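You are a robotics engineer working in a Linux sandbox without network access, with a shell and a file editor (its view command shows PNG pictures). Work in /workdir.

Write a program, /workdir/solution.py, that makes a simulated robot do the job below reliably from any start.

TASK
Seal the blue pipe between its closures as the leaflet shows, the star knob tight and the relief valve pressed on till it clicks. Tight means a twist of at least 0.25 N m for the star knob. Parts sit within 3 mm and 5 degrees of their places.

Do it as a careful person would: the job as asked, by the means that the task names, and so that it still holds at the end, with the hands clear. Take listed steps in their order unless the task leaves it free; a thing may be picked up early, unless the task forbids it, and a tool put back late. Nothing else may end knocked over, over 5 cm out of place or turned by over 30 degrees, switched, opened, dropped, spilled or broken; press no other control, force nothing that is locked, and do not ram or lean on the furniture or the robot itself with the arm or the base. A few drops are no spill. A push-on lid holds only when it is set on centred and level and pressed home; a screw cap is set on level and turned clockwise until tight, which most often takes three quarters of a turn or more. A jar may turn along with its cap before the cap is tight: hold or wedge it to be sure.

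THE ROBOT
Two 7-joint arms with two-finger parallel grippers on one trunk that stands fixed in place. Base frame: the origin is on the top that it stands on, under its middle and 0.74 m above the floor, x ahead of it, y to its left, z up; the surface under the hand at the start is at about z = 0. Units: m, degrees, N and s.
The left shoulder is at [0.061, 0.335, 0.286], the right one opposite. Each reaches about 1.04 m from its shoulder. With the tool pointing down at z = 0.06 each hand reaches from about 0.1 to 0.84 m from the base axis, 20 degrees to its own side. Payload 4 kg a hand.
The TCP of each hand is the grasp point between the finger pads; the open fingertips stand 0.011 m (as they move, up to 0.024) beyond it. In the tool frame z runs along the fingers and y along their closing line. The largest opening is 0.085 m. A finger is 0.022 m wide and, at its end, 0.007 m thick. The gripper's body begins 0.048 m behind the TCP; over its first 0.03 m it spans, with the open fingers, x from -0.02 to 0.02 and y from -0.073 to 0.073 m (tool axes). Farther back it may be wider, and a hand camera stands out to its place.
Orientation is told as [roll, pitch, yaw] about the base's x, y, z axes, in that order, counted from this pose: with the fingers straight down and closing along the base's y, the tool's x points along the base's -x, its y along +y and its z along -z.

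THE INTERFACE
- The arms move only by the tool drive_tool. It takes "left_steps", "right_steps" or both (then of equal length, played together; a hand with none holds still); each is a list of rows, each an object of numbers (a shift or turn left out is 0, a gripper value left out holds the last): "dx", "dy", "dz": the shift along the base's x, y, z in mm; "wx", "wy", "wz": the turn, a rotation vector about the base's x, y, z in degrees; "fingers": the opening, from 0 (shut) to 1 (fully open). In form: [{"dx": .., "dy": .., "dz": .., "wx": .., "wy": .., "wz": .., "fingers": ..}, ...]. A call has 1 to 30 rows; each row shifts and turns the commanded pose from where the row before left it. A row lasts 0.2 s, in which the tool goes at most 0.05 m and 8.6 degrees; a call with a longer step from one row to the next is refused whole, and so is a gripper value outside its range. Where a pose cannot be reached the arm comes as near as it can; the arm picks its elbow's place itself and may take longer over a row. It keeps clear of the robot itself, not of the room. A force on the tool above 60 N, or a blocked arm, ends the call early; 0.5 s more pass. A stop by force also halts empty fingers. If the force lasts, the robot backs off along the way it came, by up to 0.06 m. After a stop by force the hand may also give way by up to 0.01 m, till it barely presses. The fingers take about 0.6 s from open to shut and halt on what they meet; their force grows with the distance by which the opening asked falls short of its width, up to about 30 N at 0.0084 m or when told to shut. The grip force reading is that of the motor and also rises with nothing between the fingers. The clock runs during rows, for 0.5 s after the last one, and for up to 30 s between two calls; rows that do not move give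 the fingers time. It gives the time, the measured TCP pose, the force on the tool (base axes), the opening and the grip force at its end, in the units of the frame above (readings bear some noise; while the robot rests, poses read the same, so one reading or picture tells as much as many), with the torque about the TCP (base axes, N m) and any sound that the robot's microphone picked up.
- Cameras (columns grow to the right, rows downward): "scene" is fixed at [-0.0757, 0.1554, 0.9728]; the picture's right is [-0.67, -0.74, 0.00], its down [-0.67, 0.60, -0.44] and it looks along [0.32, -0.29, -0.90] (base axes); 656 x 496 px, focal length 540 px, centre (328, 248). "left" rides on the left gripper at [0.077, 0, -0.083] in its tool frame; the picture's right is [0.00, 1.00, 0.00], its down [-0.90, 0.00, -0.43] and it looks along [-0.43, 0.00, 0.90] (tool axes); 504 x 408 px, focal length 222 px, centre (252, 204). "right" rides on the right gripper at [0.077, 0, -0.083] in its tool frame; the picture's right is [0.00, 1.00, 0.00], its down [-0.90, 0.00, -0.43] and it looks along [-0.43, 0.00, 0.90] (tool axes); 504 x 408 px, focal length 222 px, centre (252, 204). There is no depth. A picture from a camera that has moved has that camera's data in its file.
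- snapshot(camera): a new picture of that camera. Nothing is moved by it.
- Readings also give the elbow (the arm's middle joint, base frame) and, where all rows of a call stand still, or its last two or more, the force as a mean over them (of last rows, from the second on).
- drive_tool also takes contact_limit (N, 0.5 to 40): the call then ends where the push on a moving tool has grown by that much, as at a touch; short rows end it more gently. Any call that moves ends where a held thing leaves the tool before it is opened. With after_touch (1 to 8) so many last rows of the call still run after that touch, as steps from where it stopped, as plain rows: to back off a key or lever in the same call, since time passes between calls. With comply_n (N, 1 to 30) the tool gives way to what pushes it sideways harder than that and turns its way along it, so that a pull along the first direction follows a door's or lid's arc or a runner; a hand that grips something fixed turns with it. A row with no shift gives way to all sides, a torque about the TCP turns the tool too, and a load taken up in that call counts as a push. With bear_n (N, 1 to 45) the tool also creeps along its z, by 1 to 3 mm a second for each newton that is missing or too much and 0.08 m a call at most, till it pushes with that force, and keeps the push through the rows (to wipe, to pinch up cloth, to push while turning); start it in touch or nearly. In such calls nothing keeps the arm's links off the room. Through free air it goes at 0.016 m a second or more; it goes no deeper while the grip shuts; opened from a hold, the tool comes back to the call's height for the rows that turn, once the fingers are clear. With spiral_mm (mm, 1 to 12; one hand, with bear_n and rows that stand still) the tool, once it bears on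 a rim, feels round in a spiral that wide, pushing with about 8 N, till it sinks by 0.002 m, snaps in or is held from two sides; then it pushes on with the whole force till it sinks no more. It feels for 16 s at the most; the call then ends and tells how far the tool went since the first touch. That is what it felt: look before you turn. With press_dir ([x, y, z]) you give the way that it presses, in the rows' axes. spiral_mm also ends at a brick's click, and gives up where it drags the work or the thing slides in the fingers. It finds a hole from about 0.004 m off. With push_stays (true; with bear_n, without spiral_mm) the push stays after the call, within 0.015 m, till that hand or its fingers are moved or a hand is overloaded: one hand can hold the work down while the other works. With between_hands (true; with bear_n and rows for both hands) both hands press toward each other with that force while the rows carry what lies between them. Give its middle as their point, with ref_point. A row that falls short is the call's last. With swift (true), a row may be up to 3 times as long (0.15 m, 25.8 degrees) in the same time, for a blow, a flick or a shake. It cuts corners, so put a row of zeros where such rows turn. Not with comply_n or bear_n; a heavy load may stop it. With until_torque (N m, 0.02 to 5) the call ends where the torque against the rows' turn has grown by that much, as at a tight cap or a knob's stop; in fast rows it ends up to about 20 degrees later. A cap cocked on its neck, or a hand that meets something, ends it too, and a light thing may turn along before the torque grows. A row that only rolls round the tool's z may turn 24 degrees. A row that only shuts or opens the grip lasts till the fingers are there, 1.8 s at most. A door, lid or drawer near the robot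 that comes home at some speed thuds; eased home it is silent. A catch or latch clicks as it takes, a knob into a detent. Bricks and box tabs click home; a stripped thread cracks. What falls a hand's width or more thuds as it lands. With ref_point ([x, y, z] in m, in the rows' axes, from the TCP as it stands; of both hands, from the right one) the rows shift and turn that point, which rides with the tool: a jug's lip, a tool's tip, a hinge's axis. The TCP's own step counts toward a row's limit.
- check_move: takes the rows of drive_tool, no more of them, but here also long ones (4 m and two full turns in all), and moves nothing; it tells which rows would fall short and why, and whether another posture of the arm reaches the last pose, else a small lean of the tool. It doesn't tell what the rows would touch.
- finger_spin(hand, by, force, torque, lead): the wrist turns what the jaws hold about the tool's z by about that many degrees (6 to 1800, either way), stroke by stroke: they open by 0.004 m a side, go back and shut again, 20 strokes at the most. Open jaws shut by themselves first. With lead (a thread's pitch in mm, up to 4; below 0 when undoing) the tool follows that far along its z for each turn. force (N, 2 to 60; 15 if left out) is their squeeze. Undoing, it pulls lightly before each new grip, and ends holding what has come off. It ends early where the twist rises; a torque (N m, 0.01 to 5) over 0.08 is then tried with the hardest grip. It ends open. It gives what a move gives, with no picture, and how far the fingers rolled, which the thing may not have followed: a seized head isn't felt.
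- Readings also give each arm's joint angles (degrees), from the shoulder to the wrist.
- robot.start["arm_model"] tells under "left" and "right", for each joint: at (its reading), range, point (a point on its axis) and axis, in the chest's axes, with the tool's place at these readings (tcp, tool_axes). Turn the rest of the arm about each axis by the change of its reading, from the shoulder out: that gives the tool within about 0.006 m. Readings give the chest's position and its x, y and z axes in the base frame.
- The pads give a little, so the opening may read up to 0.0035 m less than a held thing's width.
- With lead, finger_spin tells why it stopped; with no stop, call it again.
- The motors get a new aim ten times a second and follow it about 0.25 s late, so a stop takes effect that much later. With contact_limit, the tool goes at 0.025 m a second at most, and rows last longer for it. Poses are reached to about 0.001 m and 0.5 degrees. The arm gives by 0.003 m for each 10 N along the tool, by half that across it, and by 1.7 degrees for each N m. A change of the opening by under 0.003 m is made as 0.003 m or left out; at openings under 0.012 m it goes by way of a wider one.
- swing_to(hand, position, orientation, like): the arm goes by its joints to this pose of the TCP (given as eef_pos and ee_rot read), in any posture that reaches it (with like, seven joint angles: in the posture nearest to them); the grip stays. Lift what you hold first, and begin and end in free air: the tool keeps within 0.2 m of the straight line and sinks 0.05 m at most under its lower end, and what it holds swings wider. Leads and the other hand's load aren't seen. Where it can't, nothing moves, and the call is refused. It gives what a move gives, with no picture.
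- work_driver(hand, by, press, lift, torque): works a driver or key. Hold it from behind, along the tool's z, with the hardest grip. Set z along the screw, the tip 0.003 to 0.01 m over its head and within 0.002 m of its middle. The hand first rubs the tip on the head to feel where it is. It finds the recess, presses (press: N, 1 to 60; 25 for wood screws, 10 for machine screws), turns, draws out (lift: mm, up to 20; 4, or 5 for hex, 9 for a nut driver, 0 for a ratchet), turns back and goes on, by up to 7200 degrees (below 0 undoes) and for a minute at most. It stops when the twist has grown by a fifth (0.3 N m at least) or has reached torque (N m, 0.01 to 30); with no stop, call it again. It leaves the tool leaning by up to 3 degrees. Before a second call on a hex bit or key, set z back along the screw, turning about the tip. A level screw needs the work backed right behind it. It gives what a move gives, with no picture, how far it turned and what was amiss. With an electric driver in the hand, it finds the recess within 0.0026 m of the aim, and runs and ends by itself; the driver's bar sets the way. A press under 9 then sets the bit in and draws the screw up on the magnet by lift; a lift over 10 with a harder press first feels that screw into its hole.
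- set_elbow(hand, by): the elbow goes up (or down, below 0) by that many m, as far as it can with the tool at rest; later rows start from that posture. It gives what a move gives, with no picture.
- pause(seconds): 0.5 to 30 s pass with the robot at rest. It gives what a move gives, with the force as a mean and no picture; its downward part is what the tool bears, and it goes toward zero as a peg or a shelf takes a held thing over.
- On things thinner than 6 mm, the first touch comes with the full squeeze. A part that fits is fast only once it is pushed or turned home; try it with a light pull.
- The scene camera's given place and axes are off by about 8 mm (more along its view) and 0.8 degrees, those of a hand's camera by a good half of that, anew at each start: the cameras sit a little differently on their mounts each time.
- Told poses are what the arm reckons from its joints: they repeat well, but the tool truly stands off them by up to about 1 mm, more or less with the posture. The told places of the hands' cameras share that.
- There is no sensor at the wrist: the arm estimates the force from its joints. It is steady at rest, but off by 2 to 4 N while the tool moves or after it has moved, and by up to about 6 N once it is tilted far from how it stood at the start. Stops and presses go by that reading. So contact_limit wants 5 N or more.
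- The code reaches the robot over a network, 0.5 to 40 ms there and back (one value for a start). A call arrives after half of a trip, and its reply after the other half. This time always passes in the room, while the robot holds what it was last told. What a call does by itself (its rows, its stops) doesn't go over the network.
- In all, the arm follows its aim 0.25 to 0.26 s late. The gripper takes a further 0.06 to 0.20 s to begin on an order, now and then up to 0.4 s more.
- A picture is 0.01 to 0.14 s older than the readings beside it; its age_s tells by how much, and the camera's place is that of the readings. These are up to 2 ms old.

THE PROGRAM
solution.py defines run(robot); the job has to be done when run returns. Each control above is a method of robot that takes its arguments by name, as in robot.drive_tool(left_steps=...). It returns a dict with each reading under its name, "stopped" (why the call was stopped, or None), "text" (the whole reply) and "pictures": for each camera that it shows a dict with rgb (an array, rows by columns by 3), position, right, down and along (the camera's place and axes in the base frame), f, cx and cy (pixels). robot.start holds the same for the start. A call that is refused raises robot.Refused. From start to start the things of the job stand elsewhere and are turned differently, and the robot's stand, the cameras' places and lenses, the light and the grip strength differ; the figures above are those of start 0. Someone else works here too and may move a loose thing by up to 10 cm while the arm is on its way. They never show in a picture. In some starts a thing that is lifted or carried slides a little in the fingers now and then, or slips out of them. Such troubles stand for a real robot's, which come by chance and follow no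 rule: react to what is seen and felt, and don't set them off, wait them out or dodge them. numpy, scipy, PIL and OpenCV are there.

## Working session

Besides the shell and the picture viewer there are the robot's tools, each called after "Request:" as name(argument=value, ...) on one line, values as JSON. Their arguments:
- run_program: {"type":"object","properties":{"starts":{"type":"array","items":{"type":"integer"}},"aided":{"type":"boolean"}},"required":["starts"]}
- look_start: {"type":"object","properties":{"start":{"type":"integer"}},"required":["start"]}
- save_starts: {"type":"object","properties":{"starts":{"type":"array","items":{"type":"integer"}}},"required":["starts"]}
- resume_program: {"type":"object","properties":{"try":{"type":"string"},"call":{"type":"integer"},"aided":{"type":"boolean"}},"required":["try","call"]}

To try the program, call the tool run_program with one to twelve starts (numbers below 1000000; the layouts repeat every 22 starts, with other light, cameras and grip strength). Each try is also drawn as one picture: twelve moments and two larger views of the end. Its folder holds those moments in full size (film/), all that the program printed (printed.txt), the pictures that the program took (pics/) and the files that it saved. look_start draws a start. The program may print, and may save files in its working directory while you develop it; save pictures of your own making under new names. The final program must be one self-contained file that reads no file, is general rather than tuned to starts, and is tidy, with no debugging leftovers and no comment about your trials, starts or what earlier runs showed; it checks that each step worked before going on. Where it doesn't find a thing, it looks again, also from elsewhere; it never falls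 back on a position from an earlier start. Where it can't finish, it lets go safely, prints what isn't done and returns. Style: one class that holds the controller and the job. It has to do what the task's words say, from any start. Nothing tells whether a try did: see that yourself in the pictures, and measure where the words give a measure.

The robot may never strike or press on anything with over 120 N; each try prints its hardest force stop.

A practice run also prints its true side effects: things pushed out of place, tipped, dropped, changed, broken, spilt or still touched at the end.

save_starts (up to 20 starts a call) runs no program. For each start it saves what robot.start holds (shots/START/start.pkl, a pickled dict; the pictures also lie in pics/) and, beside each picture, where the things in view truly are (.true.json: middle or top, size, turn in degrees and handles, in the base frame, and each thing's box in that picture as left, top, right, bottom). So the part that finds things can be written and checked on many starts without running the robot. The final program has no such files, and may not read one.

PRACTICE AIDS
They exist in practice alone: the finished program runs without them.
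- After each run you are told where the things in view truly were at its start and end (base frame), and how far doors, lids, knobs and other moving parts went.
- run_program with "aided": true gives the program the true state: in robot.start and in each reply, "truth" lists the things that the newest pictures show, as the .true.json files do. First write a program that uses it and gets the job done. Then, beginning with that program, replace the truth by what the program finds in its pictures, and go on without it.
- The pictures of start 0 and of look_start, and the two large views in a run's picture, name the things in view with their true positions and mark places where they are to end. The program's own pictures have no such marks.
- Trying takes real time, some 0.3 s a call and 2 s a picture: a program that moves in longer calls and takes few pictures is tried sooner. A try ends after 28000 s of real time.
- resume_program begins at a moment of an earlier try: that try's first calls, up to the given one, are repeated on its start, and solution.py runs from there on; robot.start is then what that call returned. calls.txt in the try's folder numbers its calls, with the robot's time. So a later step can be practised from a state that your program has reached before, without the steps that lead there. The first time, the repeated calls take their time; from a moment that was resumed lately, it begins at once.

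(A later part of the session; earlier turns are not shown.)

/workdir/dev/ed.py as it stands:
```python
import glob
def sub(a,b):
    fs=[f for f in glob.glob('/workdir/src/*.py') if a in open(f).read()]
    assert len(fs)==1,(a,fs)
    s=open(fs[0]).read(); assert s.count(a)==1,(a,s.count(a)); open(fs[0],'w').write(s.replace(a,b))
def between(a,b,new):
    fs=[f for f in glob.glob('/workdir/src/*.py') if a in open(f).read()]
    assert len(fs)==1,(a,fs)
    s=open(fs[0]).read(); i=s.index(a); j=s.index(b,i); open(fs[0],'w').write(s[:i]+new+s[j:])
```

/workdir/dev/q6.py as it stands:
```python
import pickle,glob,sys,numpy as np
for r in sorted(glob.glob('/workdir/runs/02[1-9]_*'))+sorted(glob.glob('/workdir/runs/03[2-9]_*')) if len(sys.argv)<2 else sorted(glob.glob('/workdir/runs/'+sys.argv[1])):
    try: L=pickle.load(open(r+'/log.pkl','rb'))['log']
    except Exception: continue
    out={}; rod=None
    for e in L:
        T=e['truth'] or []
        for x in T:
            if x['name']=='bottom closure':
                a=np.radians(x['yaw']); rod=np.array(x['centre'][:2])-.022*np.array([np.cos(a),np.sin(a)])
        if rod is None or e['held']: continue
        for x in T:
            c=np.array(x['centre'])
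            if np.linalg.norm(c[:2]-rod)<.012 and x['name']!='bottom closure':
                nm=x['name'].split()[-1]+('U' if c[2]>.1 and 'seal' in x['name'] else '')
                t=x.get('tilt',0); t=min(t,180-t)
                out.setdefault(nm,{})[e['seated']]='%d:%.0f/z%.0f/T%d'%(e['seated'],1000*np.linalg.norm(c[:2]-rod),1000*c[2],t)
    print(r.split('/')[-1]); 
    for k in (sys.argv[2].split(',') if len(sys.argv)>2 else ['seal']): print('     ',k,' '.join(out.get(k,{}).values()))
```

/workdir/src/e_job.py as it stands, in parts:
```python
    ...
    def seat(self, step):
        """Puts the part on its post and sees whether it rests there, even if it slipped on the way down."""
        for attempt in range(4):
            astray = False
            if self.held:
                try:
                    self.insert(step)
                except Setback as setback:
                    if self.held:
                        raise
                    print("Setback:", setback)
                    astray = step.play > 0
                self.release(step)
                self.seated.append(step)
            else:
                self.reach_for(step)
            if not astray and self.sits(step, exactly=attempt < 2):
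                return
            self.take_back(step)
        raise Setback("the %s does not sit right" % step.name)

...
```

Request:
run_program(starts=[1,4,10,24,26,23], aided=true)

```text
start 1: the program ran to its end; ended at 699 s after 316 calls; force stops 0; side effects: none; picture: runs/034_start1/film.png
truly, at the start (base frame, m): bottom closure middle [0.179, 0.08, 0.094], turned 104.0 degrees; pipe seal middle [0.166, 0.234, 0.008], turned -52.0 degrees; filler core middle [0.267, 0.328, 0.065], turned -75.0 degrees; test pipe middle [0.185, 0.314, 0.06], turned -52.0 degrees; pipe seal middle [0.204, -0.081, 0.008], turned -112.0 degrees; top closure middle [0.126, -0.164, 0.01], turned -18.0 degrees; star knob middle [0.332, -0.086, 0.012], turned -75.0 degrees; leaflet middle [0.51, 0.09, 0.133], turned -99.0 degrees; reagent bottle middle [0.59, -0.34, 0.078], turned -105.0 degrees; core peg middle [0.267, 0.328, 0.016], turned -75.0 degrees
truly, at the end (base frame, m): bottom closure middle [0.179, 0.08, 0.094], turned 104.0 degrees; pipe seal middle [0.185, 0.058, 0.028], turned -24.0 degrees; test pipe middle [0.186, 0.058, 0.088], turned -27.0 degrees; top closure middle [0.185, 0.058, 0.162], turned -4.0 degrees; star knob middle [0.185, 0.058, 0.183], turned -81.0 degrees; relief valve middle [0.165, 0.135, 0.048], turned 14.0 degrees; leaflet middle [0.51, 0.09, 0.133], turned -99.0 degrees; core peg middle [0.267, 0.327, 0.016], turned -75.0 degrees
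44.9, -150.1] F [-1.4, 1.1, -3.3] w 0.0 26.4 
    685.5 l drive 1x{'dx': -5.31, 'dy': -3.59, 'dz': -23.17, 'wx': 0.01, 'wy': 0.12, 'wz': -0.07}  -> [173.  139.8 104.1] [0.1, -45.0, -150.1] F [-1.3, 1.7, -4.3] w 0.0 26.1 
      joints [ 14.6  35.2  -0.1 131.9 -37.5  54.8 -11. ]
    686.2 l drive 1x{'dx': -0.31, 'dy': 0.41, 'dz': -2.0}  -> [172.6 139.5 103. ] [0.0, -45.1, -150.1] F [-1.6, 1.3, -3.4] w 0.0 25.5 
    686.9 l drive 1x{'dx': 0.15, 'dy': 0.7, 'dz': -2.0}  -> [173.2 140.6 100.5] [0.0, -45.1, -150.1] F [-1.3, 1.2, -2.3] w 0.0 25.7 
    687.6 l drive 1x{'dx': -0.45, 'dy': -0.4, 'dz': -2.0}  -> [172.1 141.1  99.2] [0.0, -45.1, -150.1] F [-0.7, 1.4, -1.4] w 0.0 26.3 
    688.3 l drive 1x{'dx': 0.65, 'dy': -0.9, 'dz': -2.0}  -> [172.9 139.4  98.6] [0.0, -45.2, -150.1] F [-0.5, 1.9, 1.7] w 0.0 26.0 
    689.0 l drive 1x{'dx': -0.11, 'dy': 0.82, 'dz': -2.0}  -> [172.9 140.3  97.8] [0.0, -45.4, -150.2] F [-0.3, 1.9, 7.6] w 0.0 25.4 
    689.7 l drive 1x{'dx': -0.03, 'dy': -0.05, 'dz': -2.0}  -> [172.4 140.4  97.3] [0.1, -45.5, -150.2] F [0.7, 0.7, 10.8] w 0.0 26.1 
    690.4 l drive 1x{'dx': 0.48, 'dy': -0.09, 'dz': -2.0}  -> [172.8 140.5  96.1] [0.1, -45.6, -150.2] F [0.1, 1.0, 14.9] w 0.0 26.2 
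    691.1 l drive 1x{'dx': 0.12, 'dy': -0.17, 'dz': -2.0}  -> [173.6 140.3  93.1] [-0.1, -45.5, -150.1] F [-0.6, 3.0, 12.2] w 0.0 26.2 ['heard: snap']
    691.9 l drive 1x{'dx': -0.68, 'dy': -0.05, 'dz': -2.0}  -> [173.5 140.6  93. ] [0.1, -45.4, -150.2] F [2.4, 3.6, 18.7] w 0.0 25.9 
    692.8 l drive 2x{'dx': 0.09, 'dy': -0.14, 'dz': 9.0}  -> [173.2 139.6 104.9] [0.0, -45.0, -150.1] F [-0.8, 1.4, -2.9] w 0.0 25.9 
    693.5 l drive 1x{'dx': -0.51, 'dy': 0.61, 'dz': 22.83, 'wx': -0.06, 'wy': -0.04, 'wz': 0.07}  -> [172.3 140.2 127.5] [0.1, -45.0, -150.1] F [-0.8, 0.5, -2.8] w 0.0 25.4 
      joints [ 14.9  31.1   0.3 131.4 -35.8  58.5 -14.1]
    694.8 l drive 1x{'fingers': 1.0}  -> [172.2 140.1 127.4] [0.1, -45.0, -150.1] F [-0.4, 0.8, -3.5] w 85.3 0.1 
   LOOK 92 left 0.0s plate q0.57 s0.78 u1.9 [178.9  78.6] yaw104.0 e[-0.1 -1.4 -0.5]
         peg[266. 326.] p0 q0.95 l0.15 u1.9
      SEAT relief valve foot 28.3 (rest 33.5, home 28.0) q0.74 s1.00 [0.2 0.3] tilt 1  e[0.1 0.2 0.3] T3
    696.8 l drive 7x{'dz': 17.44}  -> [172.6 140.7 249.3] [0.1, -44.8, -150.1] F [-0.3, 1.1, -4.0] w 85.3 0.1 
    699.0 l swing_to dev2 -> [362.7 247.6 370.1] [0.0, -0.1, -165.6] F [-1.0, -0.1, -1.1] w 85.3 0.0 
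The pipe is sealed, the star knob is tight and the relief valve is on.

start 4: the program ran to its end; ended at 590 s after 249 calls; force stops 0; side effects: none; picture: runs/034_start4/film.png
truly, at the start (base frame, m): bottom closure middle [0.145, -0.063, 0.094], turned -101.0 degrees; pipe seal middle [0.055, 0.118, 0.008], turned 10.0 degrees; filler core middle [0.265, 0.109, 0.065], turned -69.0 degrees; test pipe middle [0.163, 0.187, 0.06], turned -89.0 degrees; pipe seal middle [0.003, -0.163, 0.008], turned -103.0 degrees; top closure middle [0.165, -0.39, 0.01], turned -113.0 degrees; star knob middle [0.2, -0.26, 0.012], turned 99.0 degrees; relief valve middle [0.355, -0.338, 0.011], turned -138.0 degrees; leaflet middle [0.477, 0.038, 0.133], turned -76.0 degrees; core peg middle [0.265, 0.109, 0.016], turned -69.0 degrees; reagent bottle middle [0.59, -0.54, 0.078], turned -105.0 degrees; retain box middle [0.59, -0.72, 0.038], turned -93.0 degrees
truly, at the end (base frame, m): bottom closure middle [0.146, -0.062, 0.094], turned -101.0 degrees; pipe seal middle [0.151, -0.04, 0.028], turned 14.0 degrees; test pipe middle [0.151, -0.04, 0.088], turned 30.0 degrees; top closure middle [0.151, -0.04, 0.162], turned -83.0 degrees; star knob middle [0.151, -0.04, 0.183], turned 61.0 degrees; relief valve middle [0.135, -0.119, 0.048], turned -45.0 degrees; leaflet middle [0.477, 0.038, 0.133], turned -76.0 degrees; core peg middle [0.265, 0.109, 0.016], turned -69.0 degrees; reagent bottle middle [0.59, -0.54, 0.078], turned -105.0 degrees
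.0}  -> [ 149.4 -127.4   93.8] [-0.1, 65.0, -30.1] F [-0.9, 1.6, 6.3] w 0.0 26.2 
    576.1 r drive 1x{'dx': 0.26, 'dy': 0.07, 'dz': -2.0}  -> [ 149.1 -127.    93.6] [-0.1, 65.5, -30.1] F [-1.0, 1.0, 10.4] w 0.0 25.8 
    576.8 r drive 1x{'dx': 0.71, 'dy': -0.42, 'dz': -2.0}  -> [ 149.2 -127.8   93.1] [-0.3, 65.8, -30.1] F [-0.5, 1.3, 12.2] w 0.0 25.7 
    577.5 r drive 1x{'dx': 0.74, 'dy': 0.4, 'dz': -2.0}  -> [ 149.6 -127.9   92.6] [-0.5, 66.1, -30.1] F [-0.9, 1.3, 16.7] w 0.0 26.2 
    578.2 r drive 1x{'dx': 0.48, 'dy': 0.52, 'dz': -2.0}  -> [ 149.6 -127.6   91.9] [-0.5, 66.3, -30.1] F [-0.5, 1.2, 19.8] w 0.0 25.7 
    579.0 r drive 1x{'dx': 0.53, 'dy': 0.19, 'dz': -2.0}  -> [ 150.9 -127.4   87.9] [-0.8, 66.1, -30.3] F [-0.9, -0.2, 16.1] w 0.0 26.5 ['heard: snap']
    579.7 r drive 1x{'dx': -0.79, 'dy': 0.08, 'dz': -2.0}  -> [ 150.6 -127.7   87.8] [-0.6, 66.2, -30.2] F [1.5, -0.1, 21.2] w 0.0 25.8 
    580.4 r drive 1x{'dx': -0.49, 'dy': 0.31, 'dz': -2.0}  -> [ 150.7 -127.6   87.7] [-0.8, 66.4, -30.4] F [3.0, -3.0, 26.8] w 0.0 26.1 
    581.5 r drive 3x{'dx': -0.51, 'dy': -0.46, 'dz': 7.33}  -> [ 148.7 -127.9  100.6] [-0.5, 65.2, -30.4] F [-1.3, 0.5, -0.1] w 0.0 25.7 
    582.2 r drive 1x{'dx': 1.0, 'dy': 0.56, 'dz': 22.47, 'wx': 0.06, 'wy': -0.15, 'wz': -0.07}  -> [ 150.5 -127.2  122.9] [-0.5, 65.1, -30.3] F [-1.9, 1.3, -0.8] w 0.0 25.9 
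    582.9 r drive 1x{'dx': -0.8, 'dy': -0.14, 'dz': 0.17, 'wx': 0.11, 'wy': -0.06, 'wz': -0.17}  -> [ 149.7 -126.5  123.9] [0.5, 65.0, -29.4] F [-1.2, 0.9, -0.3] w 0.0 26.1 
    583.6 r drive 1x{'dy': -0.84, 'dz': -0.83, 'wx': -0.21, 'wy': 0.23, 'wz': -0.17}  -> [ 149.7 -128.1  122.7] [-0.6, 65.2, -31.0] F [-0.9, 1.0, 1.5] w 0.0 25.6 
      joints [-12.8  54.4 -31.8 126.6 -22.7  55.2 152.4]
    585.0 r drive 1x{'fingers': 1.0}  -> [ 149.7 -128.1  122.7] [-0.6, 65.2, -31.0] F [-1.0, 1.1, 1.5] w 85.2 0.1 
   LOOK 71 right 0.0s plate q0.55 s0.65 u1.9 [145.5 -60.6] yaw-101.3 e[-0.5  1.4 -0.5]
         *peg[264. 108.] p0 q0.85 l0.15 u2.7
      SEAT relief valve foot 28.4 (rest 33.5, home 28.0) q0.71 s1.00 [-0.4 -0.4] tilt 0  e[-1.2  1.1  0.4]
    587.1 r drive 7x{'dz': 18.45}  -> [ 149.8 -128.2  251.5] [-0.6, 65.1, -31.0] F [-0.1, 1.0, 0.9] w 85.2 0.0 
    588.5 r swing_to dev1 -> [ 220.1 -187.6  249.6] [0.3, 50.4, -34.0] F [-1.9, 1.4, 1.6] w 85.2 0.1 
    590.5 r swing_to dev1 -> [ 363.  -410.   370.8] [0.1, -0.2, -50.5] F [-0.4, 2.5, -1.0] w 85.2 0.1 
The pipe is sealed, the star knob is tight and the relief valve is on.

start 10: the program ran to its end; ended at 546 s after 223 calls; force stops 0; side effects: none; picture: runs/034_start10/film.png
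truly, at the start (base frame, m): bottom closure middle [0.274, -0.294, 0.094], turned 7.0 degrees; pipe seal middle [0.122, -0.256, 0.008], turned -41.0 degrees; filler core middle [0.281, -0.09, 0.065], turned -51.0 degrees; test pipe middle [0.045, -0.168, 0.06], turned 35.0 degrees; pipe seal middle [0.295, -0.475, 0.008], turned -62.0 degrees; top closure middle [0.399, -0.545, 0.01], turned -73.0 degrees; star knob middle [0.475, -0.302, 0.012], turned -58.0 degrees; relief valve middle [0.382, -0.394, 0.02], turned -33.0 degrees; leaflet middle [0.587, -0.17, 0.133], turned -39.0 degrees; core peg middle [0.281, -0.09, 0.016], turned -51.0 degrees
truly, at the end (base frame, m): bottom closure middle [0.274, -0.294, 0.094], turned 7.0 degrees; pipe seal middle [0.252, -0.297, 0.028], turned 3.0 degrees; filler core middle [0.253, -0.297, 0.077], turned -126.0 degrees; test pipe middle [0.251, -0.297, 0.088], turned 65.0 degrees; pipe seal middle [0.252, -0.297, 0.148], turned -33.0 degrees; top closure middle [0.253, -0.297, 0.162], turned -88.0 degrees; star knob middle [0.252, -0.297, 0.183], turned -83.0 degrees; relief valve middle [0.332, -0.288, 0.048], turned 11.0 degrees; core peg middle [0.281, -0.09, 0.016], turned -51.0 degrees; leaflet middle [0.587, -0.17, 0.133], turned -39.0 degrees
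: -2.0}  -> [ 333.4 -288.3  103.3] [-0.5, -30.1, 150.2] F [-2.3, 0.3, -2.4] w 0.0 24.9 
    531.4 r drive 1x{'dx': 0.11, 'dy': 0.09, 'dz': -2.0}  -> [ 333.8 -288.2  101.8] [-0.5, -30.1, 150.2] F [-2.0, -0.3, -1.5] w 0.0 24.1 
    532.1 r drive 1x{'dx': -0.29, 'dy': -0.01, 'dz': -2.0}  -> [ 334.3 -288.5  100.3] [-0.5, -30.1, 150.2] F [-2.0, 0.2, 1.4] w 0.0 22.2 
    532.9 r drive 1x{'dx': -0.79, 'dy': 0.29, 'dz': -2.0}  -> [ 333.2 -287.7  100.1] [-0.5, -30.1, 150.2] F [-2.4, 0.0, 4.5] w 0.0 22.2 
    533.6 r drive 1x{'dx': 0.31, 'dy': -0.51, 'dz': -2.0}  -> [ 333.5 -288.1   99.3] [-0.5, -30.1, 150.2] F [-2.5, -0.2, 10.3] w 0.0 21.8 
    534.3 r drive 1x{'dx': 0.01, 'dy': -0.11, 'dz': -2.0}  -> [ 333.4 -288.1   98.8] [-0.6, -30.1, 150.3] F [-2.5, -0.3, 12.8] w 0.0 21.6 
    535.0 r drive 1x{'dx': 0.09, 'dy': -0.14, 'dz': -2.0}  -> [ 334.5 -288.1   98. ] [-0.5, -30.1, 150.2] F [-2.2, -0.9, 17.0] w 0.0 21.9 
    535.7 r drive 1x{'dx': -0.99, 'dy': -0.11, 'dz': -2.0}  -> [ 333.7 -288.    94.4] [-0.6, -30.1, 150.3] F [-0.1, 2.3, 12.9] w 0.0 22.5 ['heard: snap']
    536.4 r drive 1x{'dx': -0.21, 'dy': -0.24, 'dz': -2.0}  -> [ 333.6 -287.9   94.3] [-0.7, -30.0, 150.3] F [0.9, 2.6, 17.1] w 0.0 21.9 
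    537.1 r drive 1x{'dx': -0.17, 'dy': -0.36, 'dz': -2.0}  -> [ 333.8 -288.    94.3] [-0.8, -30.2, 150.4] F [0.1, 4.1, 22.7] w 0.0 21.9 
    538.2 r drive 3x{'dx': 0.6, 'dy': 0.44, 'dz': 6.67}  -> [ 333.1 -287.8  105.7] [-0.5, -30.1, 150.2] F [-1.3, 0.7, -1.1] w 0.0 24.6 
    539.0 r drive 1x{'dx': 0.41, 'dy': -0.23, 'dz': 23.57, 'wx': -0.4}  -> [ 334.3 -287.9  129.7] [-0.1, -29.6, 150.0] F [-2.1, -1.2, -2.0] w 0.0 24.2 
    539.7 r drive 1x{'dx': -0.79, 'dy': -0.13, 'dz': -0.43, 'wx': 0.15, 'wy': 0.26}  -> [ 333.1 -288.4  129.2] [-0.1, -29.7, 150.0] F [-2.2, -1.7, -1.6] w 0.0 24.8 
      joints [-30.4  36.7 -36.8 110.7   4.7  63.9 -38.3]
    541.0 r drive 1x{'fingers': 1.0}  -> [ 333.4 -288.6  129.4] [0.3, -29.9, 149.7] F [-2.8, -1.3, -1.2] w 85.1 0.1 
   LOOK 70 right 0.0s plate q0.59 s0.77 u2.0 [ 274.6 -294.2] yaw6.7 e[ 0.6 -0.2 -0.5]
         *peg[281. -91.] p0 q0.87 l0.15 u3.4
      SEAT relief valve foot 28.0 (rest 33.5, home 28.0) q0.62 s1.00 [ 0.1 -0.4] tilt 0  e[ 0.3  0.1 -0. ]
    542.9 r drive 6x{'dz': 19.98}  -> [ 333.1 -288.1  249.5] [0.2, -29.9, 149.7] F [-0.9, -0.7, -1.4] w 85.1 0.0 
    545.5 r swing_to dev3 -> [ 331.6 -486.1  369.7] [0.0, 0.1, 112.5] F [-0.5, 0.3, -1.4] w 85.1 0.0 
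The pipe is sealed, the star knob is tight and the relief valve is on.

start 24: the program ran to its end; ended at 614 s after 246 calls; force stops 0; side effects: none; picture: runs/034_start24/film.png
truly, at the start (base frame, m): bottom closure middle [0.209, 0.013, 0.094], turned -110.0 degrees; pipe seal middle [0.029, 0.245, 0.008], turned 88.0 degrees; filler core middle [0.053, 0.139, 0.065], turned -82.0 degrees; test pipe middle [0.163, 0.208, 0.06], turned 48.0 degrees; pipe seal middle [0.079, -0.102, 0.008], turned -110.0 degrees; top closure middle [-0.008, -0.205, 0.01], turned -102.0 degrees; star knob middle [0.242, -0.171, 0.012], turned -91.0 degrees; relief valve middle [0.147, -0.269, 0.02], turned -102.0 degrees; reagent bottle middle [0.54, -0.39, 0.078], turned -105.0 degrees; leaflet middle [0.416, -0.059, 0.133], turned -97.0 degrees; retain box middle [0.54, -0.57, 0.038], turned -93.0 degrees
truly, at the end (base frame, m): bottom closure middle [0.209, 0.013, 0.094], turned -110.0 degrees; pipe seal middle [0.216, 0.033, 0.028], turned -70.0 degrees; test pipe middle [0.216, 0.033, 0.088], turned -27.0 degrees; pipe seal middle [0.216, 0.033, 0.148], turned -76.0 degrees; top closure middle [0.215, 0.034, 0.162], turned 18.0 degrees; star knob middle [0.216, 0.034, 0.183], turned -126.0 degrees; relief valve middle [0.189, -0.042, 0.048], turned 63.0 degrees; reagent bottle middle [0.54, -0.39, 0.078], turned -105.0 degrees; core peg middle [0.053, 0.139, 0.016], turned -82.0 degrees; leaflet middle [0.416, -0.059, 0.133], turned -97.0 degrees; retain box middle [0.54, -0.57, 0.038], turned -93.0 degrees
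8, 'dz': -2.0}  -> [187.  -42.3 100.9] [0.3, -30.1, 29.8] F [-0.1, -2.9, -1.9] w 0.0 31.0 
    599.9 l drive 1x{'dx': -0.41, 'dy': -0.28, 'dz': -2.0}  -> [186.4 -43.   99.9] [0.3, -30.1, 29.9] F [0.2, -2.3, 1.5] w 0.0 28.9 
    600.7 l drive 1x{'dx': 0.19, 'dy': 0.41, 'dz': -2.0}  -> [186.3 -43.4  99.8] [0.2, -30.1, 29.9] F [-0.3, -2.3, 5.3] w 0.0 31.2 
    601.4 l drive 1x{'dx': 0.27, 'dy': 0.85, 'dz': -2.0}  -> [186.8 -42.7  99.1] [0.1, -30.1, 30.0] F [0.2, -2.4, 10.0] w 0.0 29.5 
    602.1 l drive 1x{'dx': -0.25, 'dy': 0.18, 'dz': -2.0}  -> [187.1 -42.5  98.8] [0.0, -30.1, 30.0] F [0.2, -2.3, 11.8] w 0.0 29.1 
    602.8 l drive 1x{'dx': -0.57, 'dy': 0.02, 'dz': -2.0}  -> [186.5 -43.2  98.3] [0.0, -30.2, 30.1] F [0.3, -1.8, 15.1] w 0.0 29.0 
    603.5 l drive 1x{'dx': -0.01, 'dy': 0.69, 'dz': -2.0}  -> [186.1 -42.9  97.8] [-0.1, -30.2, 30.2] F [0.7, -2.2, 18.0] w 0.0 28.5 
    604.2 l drive 1x{'dx': 0.37, 'dy': 0.42, 'dz': -2.0}  -> [186.7 -42.1  94.1] [-0.2, -30.2, 30.1] F [2.9, -2.6, 16.4] w 0.0 29.0 ['heard: snap']
    604.9 l drive 1x{'dx': -0.25, 'dy': -0.34, 'dz': -2.0}  -> [186.7 -42.2  94.1] [-0.1, -30.2, 30.1] F [1.4, -1.1, 19.8] w 0.0 28.7 
    606.0 l drive 3x{'dx': 0.03, 'dy': -0.6, 'dz': 7.33}  -> [187.  -42.4 106.7] [0.3, -30.0, 29.9] F [1.8, -3.3, -0.5] w 0.0 31.0 
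    606.8 l drive 1x{'dx': -0.41, 'dy': -0.18, 'dz': 22.56, 'wx': 0.05, 'wy': -0.09, 'wz': -0.1}  -> [186.3 -42.4 129.8] [0.2, -30.1, 29.4] F [1.4, -3.0, -0.7] w 0.0 31.3 
    607.5 l drive 1x{'dx': 0.29, 'dy': -0.18, 'dz': -0.54, 'wx': 0.08, 'wy': 0.04, 'wz': 0.45}  -> [186.6 -42.7 128.4] [0.2, -30.4, 29.9] F [1.4, -1.9, -0.6] w 0.0 31.3 
    608.2 l drive 1x{'dx': -0.01, 'dy': 0.12, 'dz': 0.86, 'wx': -0.07, 'wy': 0.3, 'wz': -0.05}  -> [186.6 -42.9 129.5] [0.2, -30.3, 29.9] F [1.2, -2.1, -0.6] w 0.0 31.4 
      joints [ 87.9  35.2  -4.5 102.9  31.6  63.4  38.3]
    609.7 l drive 1x{'fingers': 1.0}  -> [186.3 -43.  129.4] [0.6, -29.8, 29.8] F [1.2, -2.6, -0.8] w 85.1 0.1 
   LOOK 68 left 0.0s plate q0.63 s0.77 u2.1 [208.2  13.3] yaw-109.7 e[-0.8  0.3 -0.5]
         peg[ 53. 139.] p0 q0.81 l0.15 u2.0
      SEAT relief valve foot 27.5 (rest 33.5, home 28.0) q0.56 s1.00 [-0.1 -0. ] tilt 0  e[-0.4  0.6 -0.5]
    611.5 l drive 6x{'dz': 19.9}  -> [186.6 -42.2 249.3] [0.5, -29.7, 29.8] F [1.1, -2.6, -0.9] w 85.1 0.0 
    613.6 l swing_to dev5 -> [ 58.1  17.1 370.1] [-0.1, -0.1, 41.0] F [1.5, -2.5, -1.2] w 85.1 0.0 
The pipe is sealed, the star knob is tight and the relief valve is on.

start 26: the program ran to its end; ended at 632 s after 289 calls; force stops 0; side effects: none; picture: runs/034_start26/film.png
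truly, at the start (base frame, m): bottom closure middle [0.145, -0.063, 0.094], turned -101.0 degrees; pipe seal middle [0.055, 0.118, 0.008], turned 10.0 degrees; filler core middle [0.265, 0.109, 0.065], turned -69.0 degrees; test pipe middle [0.163, 0.187, 0.06], turned -89.0 degrees; pipe seal middle [0.003, -0.163, 0.008], turned -103.0 degrees; top closure middle [0.165, -0.39, 0.01], turned -113.0 degrees; star knob middle [0.2, -0.26, 0.012], turned 99.0 degrees; relief valve middle [0.355, -0.338, 0.011], turned -138.0 degrees; reagent bottle middle [0.59, -0.54, 0.078], turned -105.0 degrees; leaflet middle [0.477, 0.038, 0.133], turned -76.0 degrees; retain box middle [0.59, -0.72, 0.038], turned -93.0 degrees; core peg middle [0.265, 0.109, 0.016], turned -69.0 degrees
truly, at the end (base frame, m): bottom closure middle [0.145, -0.063, 0.094], turned -101.0 degrees; pipe seal middle [0.149, -0.041, 0.028], turned 15.0 degrees; test pipe middle [0.149, -0.041, 0.088], turned 30.0 degrees; top closure middle [0.15, -0.04, 0.162], turned -82.0 degrees; star knob middle [0.149, -0.041, 0.183], turned 86.0 degrees; relief valve middle [0.134, -0.119, 0.048], turned -45.0 degrees; leaflet middle [0.477, 0.038, 0.133], turned -76.0 degrees; reagent bottle middle [0.59, -0.54, 0.078], turned -105.0 degrees; core peg middle [0.265, 0.109, 0.016], turned -69.0 degrees
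49.4 -33.7 130.9 -21.9  45.3 149.4]
    617.0 r drive 1x{'dx': -0.01, 'dy': 0.15, 'dz': -2.0}  -> [ 147.4 -124.5  100.6] [0.4, 54.7, -29.5] F [2.9, -0.5, 3.7] w 0.0 27.8 
    617.7 r drive 1x{'dx': -0.54, 'dy': -0.83, 'dz': -2.0}  -> [ 146.8 -125.6   98.4] [0.4, 54.7, -29.5] F [1.7, -0.2, 2.4] w 0.0 28.0 
    618.5 r drive 1x{'dx': 0.06, 'dy': 0.27, 'dz': -2.0}  -> [ 146.9 -125.6   97.1] [0.4, 54.7, -29.5] F [1.6, -0.6, 3.1] w 0.0 27.8 
    619.2 r drive 1x{'dx': -0.04, 'dy': 0.27, 'dz': -2.0}  -> [ 145.7 -125.1   96.6] [0.3, 54.9, -29.5] F [0.8, -1.1, 7.7] w 0.0 28.6 
    619.9 r drive 1x{'dx': 1.25, 'dy': -0.23, 'dz': -2.0}  -> [ 147.1 -125.4   95.8] [0.2, 55.1, -29.5] F [0.8, -1.3, 12.1] w 0.0 28.7 
    620.6 r drive 1x{'dx': -0.06, 'dy': 0.07, 'dz': -2.0}  -> [ 146.5 -125.    95.2] [0.2, 55.3, -29.5] F [0.6, -0.4, 15.8] w 0.0 29.3 
    621.3 r drive 1x{'dx': 0.61, 'dy': -0.37, 'dz': -2.0}  -> [ 147.  -125.7   94.6] [0.3, 55.4, -29.4] F [0.4, -0.1, 19.6] w 0.0 29.1 
    622.0 r drive 1x{'dx': 0.13, 'dy': 0.29, 'dz': -2.0}  -> [ 147.5 -126.2   90.7] [0.2, 55.2, -29.5] F [3.3, -1.2, 15.1] w 0.0 29.3 ['heard: snap']
    622.8 r drive 1x{'dx': -0.43, 'dy': 0.85, 'dz': -2.0}  -> [ 147.6 -126.1   90.6] [0.1, 55.3, -29.6] F [4.4, -3.3, 20.1] w 0.0 28.9 
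    623.5 r drive 1x{'dx': -0.48, 'dy': 0.74, 'dz': -2.0}  -> [ 147.5 -126.    90.6] [0.1, 55.4, -29.6] F [6.8, -4.6, 26.4] w 0.0 28.7 
    624.6 r drive 3x{'dx': -0.16, 'dy': -0.41, 'dz': 6.67}  -> [ 146.8 -124.4  103. ] [0.4, 54.6, -29.5] F [0.5, -0.6, -0.1] w 0.0 28.3 
    625.3 r drive 1x{'dx': 0.09, 'dy': -0.95, 'dz': 22.81, 'wx': 0.1, 'wy': 0.17}  -> [ 147.2 -125.6  125.4] [0.4, 54.5, -29.5] F [0.2, -0.6, 0.9] w 0.0 27.9 
      joints [-11.7  45.4 -35.9 130.9 -22.2  48.6 147.3]
    627.0 r drive 1x{'fingers': 1.0}  -> [ 147.2 -125.7  125.3] [0.4, 54.6, -29.5] F [0.2, -0.5, 1.0] w 85.2 0.1 
   LOOK 81 right 0.0s plate q0.62 s0.70 u1.7 [145.7 -62.2] yaw-100.6 e[ 0.7  0.8 -0.5]
         *peg[264. 108.] p0 q0.92 l0.15 u2.4
      SEAT relief valve foot 30.4 (rest 33.5, home 28.0) q0.72 s1.00 [-0.5 -0.2] tilt 1  e[ 0.5 -0.4  2.4] T1
    629.0 r drive 7x{'dz': 17.72}  -> [ 147.1 -126.2  249.9] [0.5, 54.4, -29.5] F [1.1, 0.3, 1.1] w 85.2 0.0 
    630.3 r swing_to dev0 -> [ 216.3 -166.4  248.7] [-4.2, 43.8, -45.8] F [0.5, 0.2, 1.6] w 85.2 0.0 
    632.4 r swing_to dev4 -> [ 362.9 -410.4  369.6] [0.1, 0.2, -53.9] F [0.1, -0.7, -1.6] w 85.2 0.1 
The pipe is sealed, the star knob is tight and the relief valve is on.

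start 23: the program ran to its end; ended at 607 s after 263 calls; force stops 0; side effects: none; picture: runs/034_start23/film.png
truly, at the start (base frame, m): bottom closure middle [0.179, 0.08, 0.094], turned 104.0 degrees; pipe seal middle [0.165, 0.234, 0.008], turned -52.0 degrees; filler core middle [0.267, 0.328, 0.065], turned -75.0 degrees; test pipe middle [0.185, 0.314, 0.06], turned -52.0 degrees; pipe seal middle [0.204, -0.081, 0.008], turned -112.0 degrees; top closure middle [0.126, -0.164, 0.01], turned -18.0 degrees; star knob middle [0.332, -0.086, 0.012], turned -75.0 degrees; relief valve middle [0.246, -0.163, 0.011], turned 29.0 degrees; leaflet middle [0.51, 0.09, 0.133], turned -99.0 degrees; reagent bottle middle [0.59, -0.34, 0.078], turned -105.0 degrees; core peg middle [0.267, 0.328, 0.016], turned -75.0 degrees
truly, at the end (base frame, m): bottom closure middle [0.18, 0.08, 0.094], turned 104.0 degrees; pipe seal middle [0.185, 0.058, 0.028], turned -26.0 degrees; test pipe middle [0.185, 0.057, 0.088], turned 154.0 degrees; pipe seal middle [0.185, 0.058, 0.148], turned -114.0 degrees; top closure middle [0.185, 0.058, 0.162], turned -93.0 degrees; star knob middle [0.185, 0.058, 0.183], turned -128.0 degrees; relief valve middle [0.166, 0.136, 0.048], turned 30.0 degrees; reagent bottle middle [0.59, -0.34, 0.078], turned -105.0 degrees; core peg middle [0.266, 0.328, 0.016], turned -75.0 degrees; retain box middle [0.59, -0.52, 0.038], turned -93.0 degrees
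.0}  -> [177.5 143.   97.1] [-0.2, -54.9, -150.0] F [1.5, 0.9, 0.2] w 0.0 22.0 
    592.8 l drive 1x{'dx': -0.39, 'dy': -0.5, 'dz': -2.0}  -> [176.4 142.2  95.7] [-0.2, -54.9, -150.0] F [1.3, 1.6, 1.7] w 0.0 22.4 
    593.5 l drive 1x{'dx': 0.71, 'dy': 0.3, 'dz': -2.0}  -> [176.6 142.6  95.6] [-0.2, -55.1, -150.1] F [0.8, 1.0, 6.3] w 0.0 17.6 
    594.2 l drive 1x{'dx': 0.59, 'dy': -0.08, 'dz': -2.0}  -> [176.6 142.4  95.4] [-0.3, -55.4, -150.1] F [0.9, 1.7, 11.8] w 0.0 18.0 
    595.0 l drive 1x{'dx': 0.72, 'dy': 0.15, 'dz': -2.0}  -> [176.8 142.5  94.8] [-0.3, -55.6, -150.2] F [0.8, 0.9, 15.2] w 0.0 18.0 
    595.7 l drive 1x{'dx': 0.6, 'dy': 0.07, 'dz': -2.0}  -> [177.4 142.4  94. ] [-0.4, -55.8, -150.1] F [0.8, 1.5, 18.8] w 0.0 18.3 
    596.4 l drive 1x{'dx': 0.07, 'dy': 0.19, 'dz': -2.0}  -> [177.5 142.6  90.5] [-0.4, -55.6, -150.1] F [0.0, 1.2, 12.7] w 0.0 17.9 ['heard: snap']
    597.2 l drive 1x{'dx': -0.1, 'dy': -0.05, 'dz': -2.0}  -> [176.7 142.3  90.3] [-0.3, -55.9, -150.2] F [0.0, -0.2, 18.9] w 0.0 18.4 
    597.9 l drive 1x{'dx': 0.8, 'dy': 0.32, 'dz': -2.0}  -> [176.9 142.3  90.2] [-0.4, -56.2, -150.1] F [0.3, 1.0, 24.9] w 0.0 17.5 
    599.0 l drive 3x{'dx': -0.94, 'dy': -0.11, 'dz': 7.33}  -> [177.2 142.4 102.9] [-0.2, -54.8, -150.0] F [2.1, 1.8, 1.2] w 0.0 22.4 
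    599.8 l drive 1x{'dx': -0.04, 'dy': 0.1, 'dz': 22.86, 'wx': -0.1, 'wy': 0.17, 'wz': -0.1}  -> [177.4 142.  126.6] [-0.1, -55.2, -150.0] F [1.4, 1.3, 0.7] w 0.0 22.4 
    600.5 l drive 1x{'dx': -0.24, 'dy': 0.5, 'dz': -0.84, 'wx': 0.15, 'wy': -0.14, 'wz': -0.18}  -> [177.2 143.5 125.5] [-0.1, -55.3, -150.1] F [1.0, 1.3, 0.2] w 0.0 21.8 
    601.2 l drive 1x{'dx': -0.04, 'dy': -1.0, 'dz': 0.26, 'wx': 0.2, 'wy': -0.23, 'wz': -0.08}  -> [176.9 142.  125.3] [-0.2, -54.8, -150.5] F [1.4, 1.0, 0.4] w 0.0 22.8 
      joints [-12.8  45.6 -32.8 125.6 -19.1  55.3 -32.5]
    602.6 l drive 1x{'fingers': 1.0}  -> [176.9 142.  125.2] [-0.2, -54.8, -150.5] F [1.3, 1.0, 0.4] w 85.3 0.1 
   LOOK 75 left 0.0s plate q0.55 s0.78 u2.1 [179.5  79.4] yaw103.8 e[-0.5 -0.6 -0.5]
         peg[267. 328.] p0 q0.73 l0.15 u1.6
      SEAT relief valve foot 27.5 (rest 33.5, home 28.0) q0.76 s1.00 [ 0.3 -0.1] tilt 0  e[-0.1 -0.2 -0.5]
    604.8 l drive 8x{'dz': 17.64}  -> [177.9 142.  267. ] [-0.2, -54.6, -150.5] F [1.9, 1.5, 0.2] w 85.3 0.1 
    607.3 l swing_to dev3 -> [363.1 409.3 369.9] [0.0, -0.1, -126.6] F [0.2, 0.2, 0.7] w 85.3 0.1 
The pipe is sealed, the star knob is tight and the relief valve is on.
```

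```bash
cd /workdir; cp -r src /tmp/src_034; python3 dev/q6.py '034*' seal,core,pipe,sealU,closure,knob,valve | cut -c1-200; for r in runs/034*; do echo == $r; grep -h "Setback\|SEAT lower\|ADOPT\|STEP\|leant\|spiral" $r/printed.txt | cut -c1-170 | sed 's/STEP \(.*\)/[\1]/' | tr '\n' '~' | sed 's/\]~\[/] [/g' | tr '~' '\n'; done
```

```text
034_start1
      seal 1:1/z28/T0 2:1/z28/T0 3:1/z28/T0 4:1/z28/T0 5:1/z28/T0 6:1/z28/T0 7:1/z28/T0
      core 2:1/z77/T0 3:1/z77/T0 4:1/z77/T0 5:1/z77/T0 6:1/z77/T0 7:1/z77/T0
      pipe 3:2/z88/T0 4:2/z88/T0 5:2/z88/T0 6:2/z88/T0 7:2/z88/T0
      sealU 4:1/z148/T0 5:1/z148/T0 6:1/z148/T0 7:1/z148/T0
      closure 5:1/z162/T0 6:1/z162/T0 7:1/z162/T0
      knob 6:1/z183/T0 7:1/z183/T0
      valve 
034_start10
      seal 1:0/z28/T0 2:0/z28/T0 3:0/z28/T0 4:0/z28/T0 5:0/z28/T0 6:0/z28/T0 7:0/z28/T0
      core 2:1/z77/T0 3:1/z77/T0 4:1/z77/T0 5:1/z77/T0 6:1/z77/T0 7:1/z77/T0
      pipe 3:0/z88/T0 4:0/z88/T0 5:0/z88/T0 6:1/z88/T0 7:1/z88/T0
      sealU 4:0/z148/T0 5:0/z148/T0 6:0/z148/T0 7:0/z148/T0
      closure 5:1/z162/T0 6:1/z162/T0 7:1/z162/T0
      knob 6:0/z183/T0 7:0/z183/T0
      valve 
034_start23
      seal 1:1/z28/T0 2:1/z28/T0 3:1/z28/T0 4:1/z28/T0 5:1/z28/T0 6:1/z28/T0 7:1/z28/T0
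      core 2:0/z77/T0 3:0/z77/T0 4:0/z77/T0
      pipe 3:2/z88/T0 4:2/z88/T0 5:2/z88/T0 6:2/z88/T0 7:2/z88/T0
      sealU 4:1/z148/T0 5:1/z148/T0 6:1/z148/T0 7:1/z148/T0
      closure 5:1/z162/T0 6:1/z162/T0 7:1/z162/T0
      knob 6:1/z183/T0 7:1/z183/T0
      valve 
034_start24
      seal 1:1/z28/T0 2:1/z28/T0 3:1/z28/T0 4:1/z28/T0 5:1/z28/T0 6:1/z28/T0 7:1/z28/T0
      core 2:1/z77/T0 3:1/z77/T0 4:1/z77/T0 5:1/z77/T0 6:1/z77/T0 7:1/z77/T0
      pipe 3:2/z88/T0 4:2/z88/T0 5:2/z88/T0 6:1/z88/T0 7:1/z88/T0
      sealU 4:1/z148/T0 5:1/z148/T0 6:1/z148/T0 7:1/z148/T0
      closure 5:2/z162/T0 6:2/z162/T0 7:2/z162/T0
      knob 6:1/z183/T0 7:1/z183/T0
      valve 
034_start26
      seal 1:1/z28/T0 2:1/z28/T0 3:0/z28/T0 4:0/z28/T0 5:0/z28/T0 6:0/z28/T0 7:0/z28/T0
      core 2:0/z77/T0 3:1/z77/T0 4:1/z77/T0 5:1/z77/T0
      pipe 3:0/z88/T0 4:0/z88/T0 5:1/z88/T0 6:0/z88/T0 7:0/z88/T0
      sealU 4:0/z148/T0 5:0/z148/T0 6:0/z148/T0 7:0/z148/T0
      closure 5:2/z162/T0 6:2/z162/T0 7:2/z162/T0
      knob 6:0/z183/T0 7:0/z183/T0
      valve 
034_start4
      seal 1:1/z28/T0 2:1/z28/T0 3:0/z28/T0 4:0/z28/T0 5:0/z28/T0 6:1/z28/T0 7:1/z28/T0
      core 2:1/z77/T0 3:1/z77/T0 4:1/z77/T0 5:1/z77/T0 6:0/z77/T0 7:0/z77/T0
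      pipe 3:0/z88/T0 4:0/z88/T0 5:0/z88/T0 6:1/z88/T0 7:1/z88/T0
      sealU 4:0/z148/T0 5:0/z148/T0 6:1/z148/T0 7:1/z148/T0
      closure 5:0/z162/T0 6:1/z162/T0 7:1/z162/T0
      knob 6:1/z183/T0 7:1/z183/T0
      valve 
== runs/034_start1
[lower seal 9.9]
     64.7 r drive 2x{} {'bear_n': 10, 'spiral_mm': 3, 'press_dir': [0, 0, -1]} -> [191.6  55.9  55. ] [0.1, -37.4, 164.6] F [1.1, -2.2, 1.5] w 30.9 20.1 ['the right tool 
      SEAT lower seal foot 19.6 (rest 20.0, home 20.0) q0.73 s0.51 [-0.8 -0. ] tilt 1  e[-2.3  0.4 -0.4] [filler core 68.5] [pipe 113.9]
Setback: the pipe slipped out of the hand
[pipe 139.2]
   LOOK 34 right 0.7s plate q0.87 s0.94 u2.0 [179.2  79.3] yaw104.2 e[ 0.2 -0.7 -0.5] | HELD q[0.58, 0.84, 0.85, 0.84, 0.9, 0.88, 0.09] s0.87 d[0.2 0.1 6.7] r[ 0.  -1.9 -
[upper seal 201.9] [top closure 245.8]
   LOOK 52 left 0.4s plate q0.81 s0.81 u1.9 [180.   80.3] yaw104.1 e[ 1.   0.3 -0.5] | HELD q[0.46, 0.64, 0.65, 0.64, 0.65, 0.64, 0.64] s0.77 d[-0.2 -0.2  3.7] r[ 0.1 -0.
[star knob 282.2] [relief valve 524.4]
Setback: the relief valve slipped out of the hand
Setback: the relief valve is not on its post
[relief valve 583.1]
== runs/034_start10
[lower seal 8.4]
Setback: the seal is not where it was
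[lower seal 35.3]
     98.4 l drive 2x{} {'bear_n': 10, 'spiral_mm': 3, 'press_dir': [0, 0, -1]} -> [ 257.  -290.9   53.1] [1.0, -37.3, -132.3] F [4.2, -2.7, 6.1] w 30.4 18.6 ['the left to
      SEAT lower seal foot 19.4 (rest 20.0, home 20.0) q0.79 s0.53 [-1.  0.] tilt 1  e[-0.3 -0.3 -0.6] [filler core 102.8] [pipe 145.9] [upper seal 194.3] [top closure 235.2] [star knob 269.1] [relief valve 493.8]
== runs/034_start23
[lower seal 4.8]
     61.9 r drive 2x{} {'bear_n': 10, 'spiral_mm': 3, 'press_dir': [0, 0, -1]} -> [193.1  55.5  53.8] [-0.8, -38.7, 166.4] F [-1.7, -0.1, -2.7] w 30.7 22.3 ['the right to
      SEAT lower seal foot 20.1 (rest 20.0, home 20.0) q0.81 s0.54 [ 1.9 -1.1] tilt 0  e[ 0.1 -0.2  0.1] [filler core 65.8] [pipe 115.7]
Setback: the pipe slipped out of the hand
[pipe 143.8]
   LOOK 31 right 0.2s noplate [(0.85, 0.08)] | HELD q[0.62, 0.75, 0.75, 0.52, 0.86, 0.63, 0.86] s0.83 d[-0.5 -0.5  2.9] r[ 0.4  1.8 -0.5] e[-3.2  0.7  0.3] T1 ADOPT now e
   LOOK 33 right 0.1s plate q0.68 s0.52 u2.8 [177.6  81. ] yaw103.8 e[-1.4  1.  -0.5] | HELD q[0.56, 0.79, 0.79, 0.8, 0.92, 0.82, 0.93] s0.85 d[ 3.9  0.4 -0.6] r[-0.3 -2.
[upper seal 200.7] [top closure 241.1]
Setback: the top closure is not where it was
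[top closure 264.3] [star knob 307.0] [relief valve 549.3]
== runs/034_start24
[lower seal 5.2]
     83.0 l drive 2x{} {'bear_n': 10, 'spiral_mm': 3, 'press_dir': [0, 0, -1]} -> [228.6  50.   56.1] [1.3, -45.7, -132.8] F [1.6, -1.5, 2.0] w 23.1 0.1 ['the left tool w
Setback: the seal slipped out of the hand
      SEAT lower seal foot 19.8 (rest 20.0, home 20.0) q0.74 s0.54 [-1.5 -1. ] tilt 0  e[ 0.4  0.6 -0.2]
      SEAT lower seal foot 18.8 (rest 20.0, home 20.0) q0.74 s0.51 [-1.9 -1.8] tilt 2  e[-1.5 -1.7 -1.2]
    111.9 l drive 2x{} {'bear_n': 10, 'spiral_mm': 3, 'press_dir': [0, 0, -1]} -> [221.4  40.2  52.3] [-1.0, -45.6, -127.8] F [1.0, -5.3, 8.3] w 31.7 38.6 ['the left tool
      SEAT lower seal foot 19.4 (rest 20.0, home 20.0) q0.75 s0.53 [0.9 1.1] tilt 1  e[ 0.3  0.2 -0.6] [filler core 116.3] [pipe 164.3] [upper seal 209.1] [top closure 248.3] [star knob 294.3] [relief valve 540.5]
== runs/034_start26
[lower seal 16.4]
     67.1 r drive 2x{} {'bear_n': 10, 'spiral_mm': 3, 'press_dir': [0, 0, -1]} -> [157.2 -42.   53.4] [-0.5, -38.7, -178.4] F [1.2, 0.3, 2.8] w 30.4 24.3 ['the right tool
      SEAT lower seal foot 19.6 (rest 20.0, home 20.0) q0.77 s0.52 [-0.1 -1. ] tilt 2  e[-2.2  0.1 -0.4] [filler core 71.1] [pipe 117.5]
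   LOOK 29 right 0.6s plate q0.74 s0.62 u2.1 [145.2 -62.7] yaw-100.6 e[ 0.2  0.3 -0.5] | HELD q[0.6, 0.76, 0.76, 0.74, 0.78, 0.78, 0.76] s0.78 d[2.  0.3 1.1] r[-0.3  3.1 
   LOOK 30 right 0.5s plate q0.75 s0.62 u2.0 [145.5 -62.4] yaw-100.6 e[ 0.5  0.6 -0.5] | HELD q[0.59, 0.69, 0.69, 0.38, 0.7, 0.74, 0.74] s0.80 d[1.4 0.4 1. ] r[-0.4  2.6 
   LOOK 32 right 0.6s plate q0.76 s0.63 u2.0 [145.5 -62.6] yaw-100.7 e[ 0.5  0.4 -0.5] | HELD q[0.67, 0.57, 0.74, 0.35, 0.61, 0.49, 0.77] s0.80 d[-1.6 -0.5  0.6] r[ 0.6 -
[upper seal 186.6] [top closure 227.2] [star knob 267.7]
Setback: the star knob is not where it was
[star knob 294.9] [relief valve 528.6]
== runs/034_start4
[lower seal 4.7]
     64.6 r drive 2x{} {'bear_n': 10, 'spiral_mm': 3, 'press_dir': [0, 0, -1]} -> [156.  -41.5  53.7] [-1.0, -36.5, -178.5] F [10.4, -0.1, 10.9] w 30.9 23.3 ['the right t
      SEAT lower seal foot 19.3 (rest 20.0, home 20.0) q0.77 s0.50 [-0.9 -0.6] tilt 2  e[-3.8  0.8 -0.7] [filler core 69.1] [pipe 116.3] [upper seal 173.0] [top closure 212.6] [star knob 252.6] [relief valve 488.8]
```

```bash
cd /workdir/dev; python3 - <<'E'
from ed import *
sub('''                    astray = step.play > 0
''','''                    astray = step.play and not step.rim
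''')
E
cd ..; grep -n "Setback\|STEP\|PLAN" runs/029_start12/printed.txt | cut -c1-190 | sed -n 1,70p
```

```text
14:STEP lower seal 10.1
15:  PLAN lower seal [13.3 98.   8. ] right cost 4.23 pick 1.78 drop 0.58 tilt 55 slant 55 [ 58.8  70.9 -26.3  71.7 -12.8  81.  139.2]
57:STEP filler core 56.8
58:  PLAN filler core [233.9 282.7  65. ] right cost 1.42 pick 0.08 drop 0.47 tilt 15 slant 15 [71.6 43.  -0.  78.1 -6.6 44.8 22.4]
122:Setback: the filler core does not go into its place
126:STEP filler core 127.9
169:Setback: the filler core does not go into its place
186:STEP filler core 184.2
187:  PLAN filler core [ 69.9 162.1  57. ] right cost 1.24 pick 0.17 drop 0.49 tilt 15 slant 15 [  54.1   39.8  -39.9   99.4   16.    42.4 -126.6]
225:STEP pipe 231.3
226:  PLAN pipe [-33.7 203.9  60. ] right cost 1.20 pick 0.15 drop 0.34 tilt 15 slant 15 [ 73.6  39.8 -39.8  99.1  39.7  39.  -27.4]
267:STEP upper seal 278.4
268:  PLAN upper seal [186.2 -53.8   8. ] left cost 1.16 pick 0.25 drop 0.26 tilt 15 slant 15 [74.6 44.4  0.  99.3  5.1 50.9 11.7]
295:Setback: the seal slipped out of the hand
301:STEP upper seal 314.3
311:Setback: the seal is not where it was
315:STEP upper seal 335.6
316:  PLAN upper seal [188.4  -3.2  28. ] left cost 2.32 pick 0.98 drop 0.35 tilt 30 slant 30 [100.   50.3  33.   97.4  -9.8  64.3  39.7]
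357:STEP top closure 370.6
358:  PLAN top closure [  41.8 -232.8   10. ] left cost 2.22 pick 0.86 drop 0.21 tilt 30 slant 30 [ 69.6  50.  -33.8 114.  115.4  25.6  73.1]
368:Setback: something is in the way of the left hand
372:STEP top closure 385.2
373:  PLAN top closure [  41.6 -233.3   10. ] left cost 2.04 pick 0.93 drop 0.20 tilt 30 slant 30 [ 69.7  50.  -33.7 113.9 115.2  25.6  73.3]
379:Setback: something is in the way of the left hand
383:STEP top closure 389.9
384:  PLAN top closure [  41.8 -233.4   10. ] left cost 2.52 pick 1.40 drop 0.33 tilt 30 slant 30 [ 69.6  50.  -33.7 113.9 115.2  25.6  73.3]
390:Setback: something is in the way of the left hand
394:STEP top closure 394.6
395:  PLAN top closure [  41.9 -233.4   10. ] left cost 2.44 pick 1.28 drop 0.24 tilt 30 slant 30 [ 69.6  50.  -33.7 113.9 115.2  25.6  73.3]
401:Setback: something is in the way of the left hand
405:STEP top closure 399.3
406:  PLAN top closure [  41.9 -233.4   10. ] left cost 2.09 pick 0.97 drop 0.32 tilt 30 slant 30 [ 69.6  50.  -33.7 113.9 115.2  25.6  73.3]
412:Setback: something is in the way of the left hand
416:STEP top closure 403.6
417:  PLAN top closure [  41.8 -233.4   10. ] left cost 2.76 pick 0.98 drop 0.31 tilt 38 slant 38 [ 78.3  47.1  -0.  115.7  63.3 -27.3 154.6]
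464:STEP star knob 454.3
465:  PLAN star knob [ 177.1 -167.4   11.5] left cost 0.57 pick 0.05 drop 0.16 tilt 0 slant 0 [ 76.6  46.   -0.   92.5   0.   41.4 -83.3]
491:Setback: the star knob slipped out of the hand
496:STEP star knob 479.2
508:Setback: no hand can take the star knob
512:STEP star knob 488.9
513:Setback: no hand can take the star knob
517:STEP star knob 488.9
518:Setback: no hand can take the star knob
522:STEP star knob 488.9
523:Setback: no hand can take the star knob
527:STEP star knob 488.9
528:Setback: no hand can take the star knob
532:STEP star knob 488.9
533:Setback: no hand can take the star knob
537:STEP star knob 488.9
538:Setback: no hand can take the star knob
```

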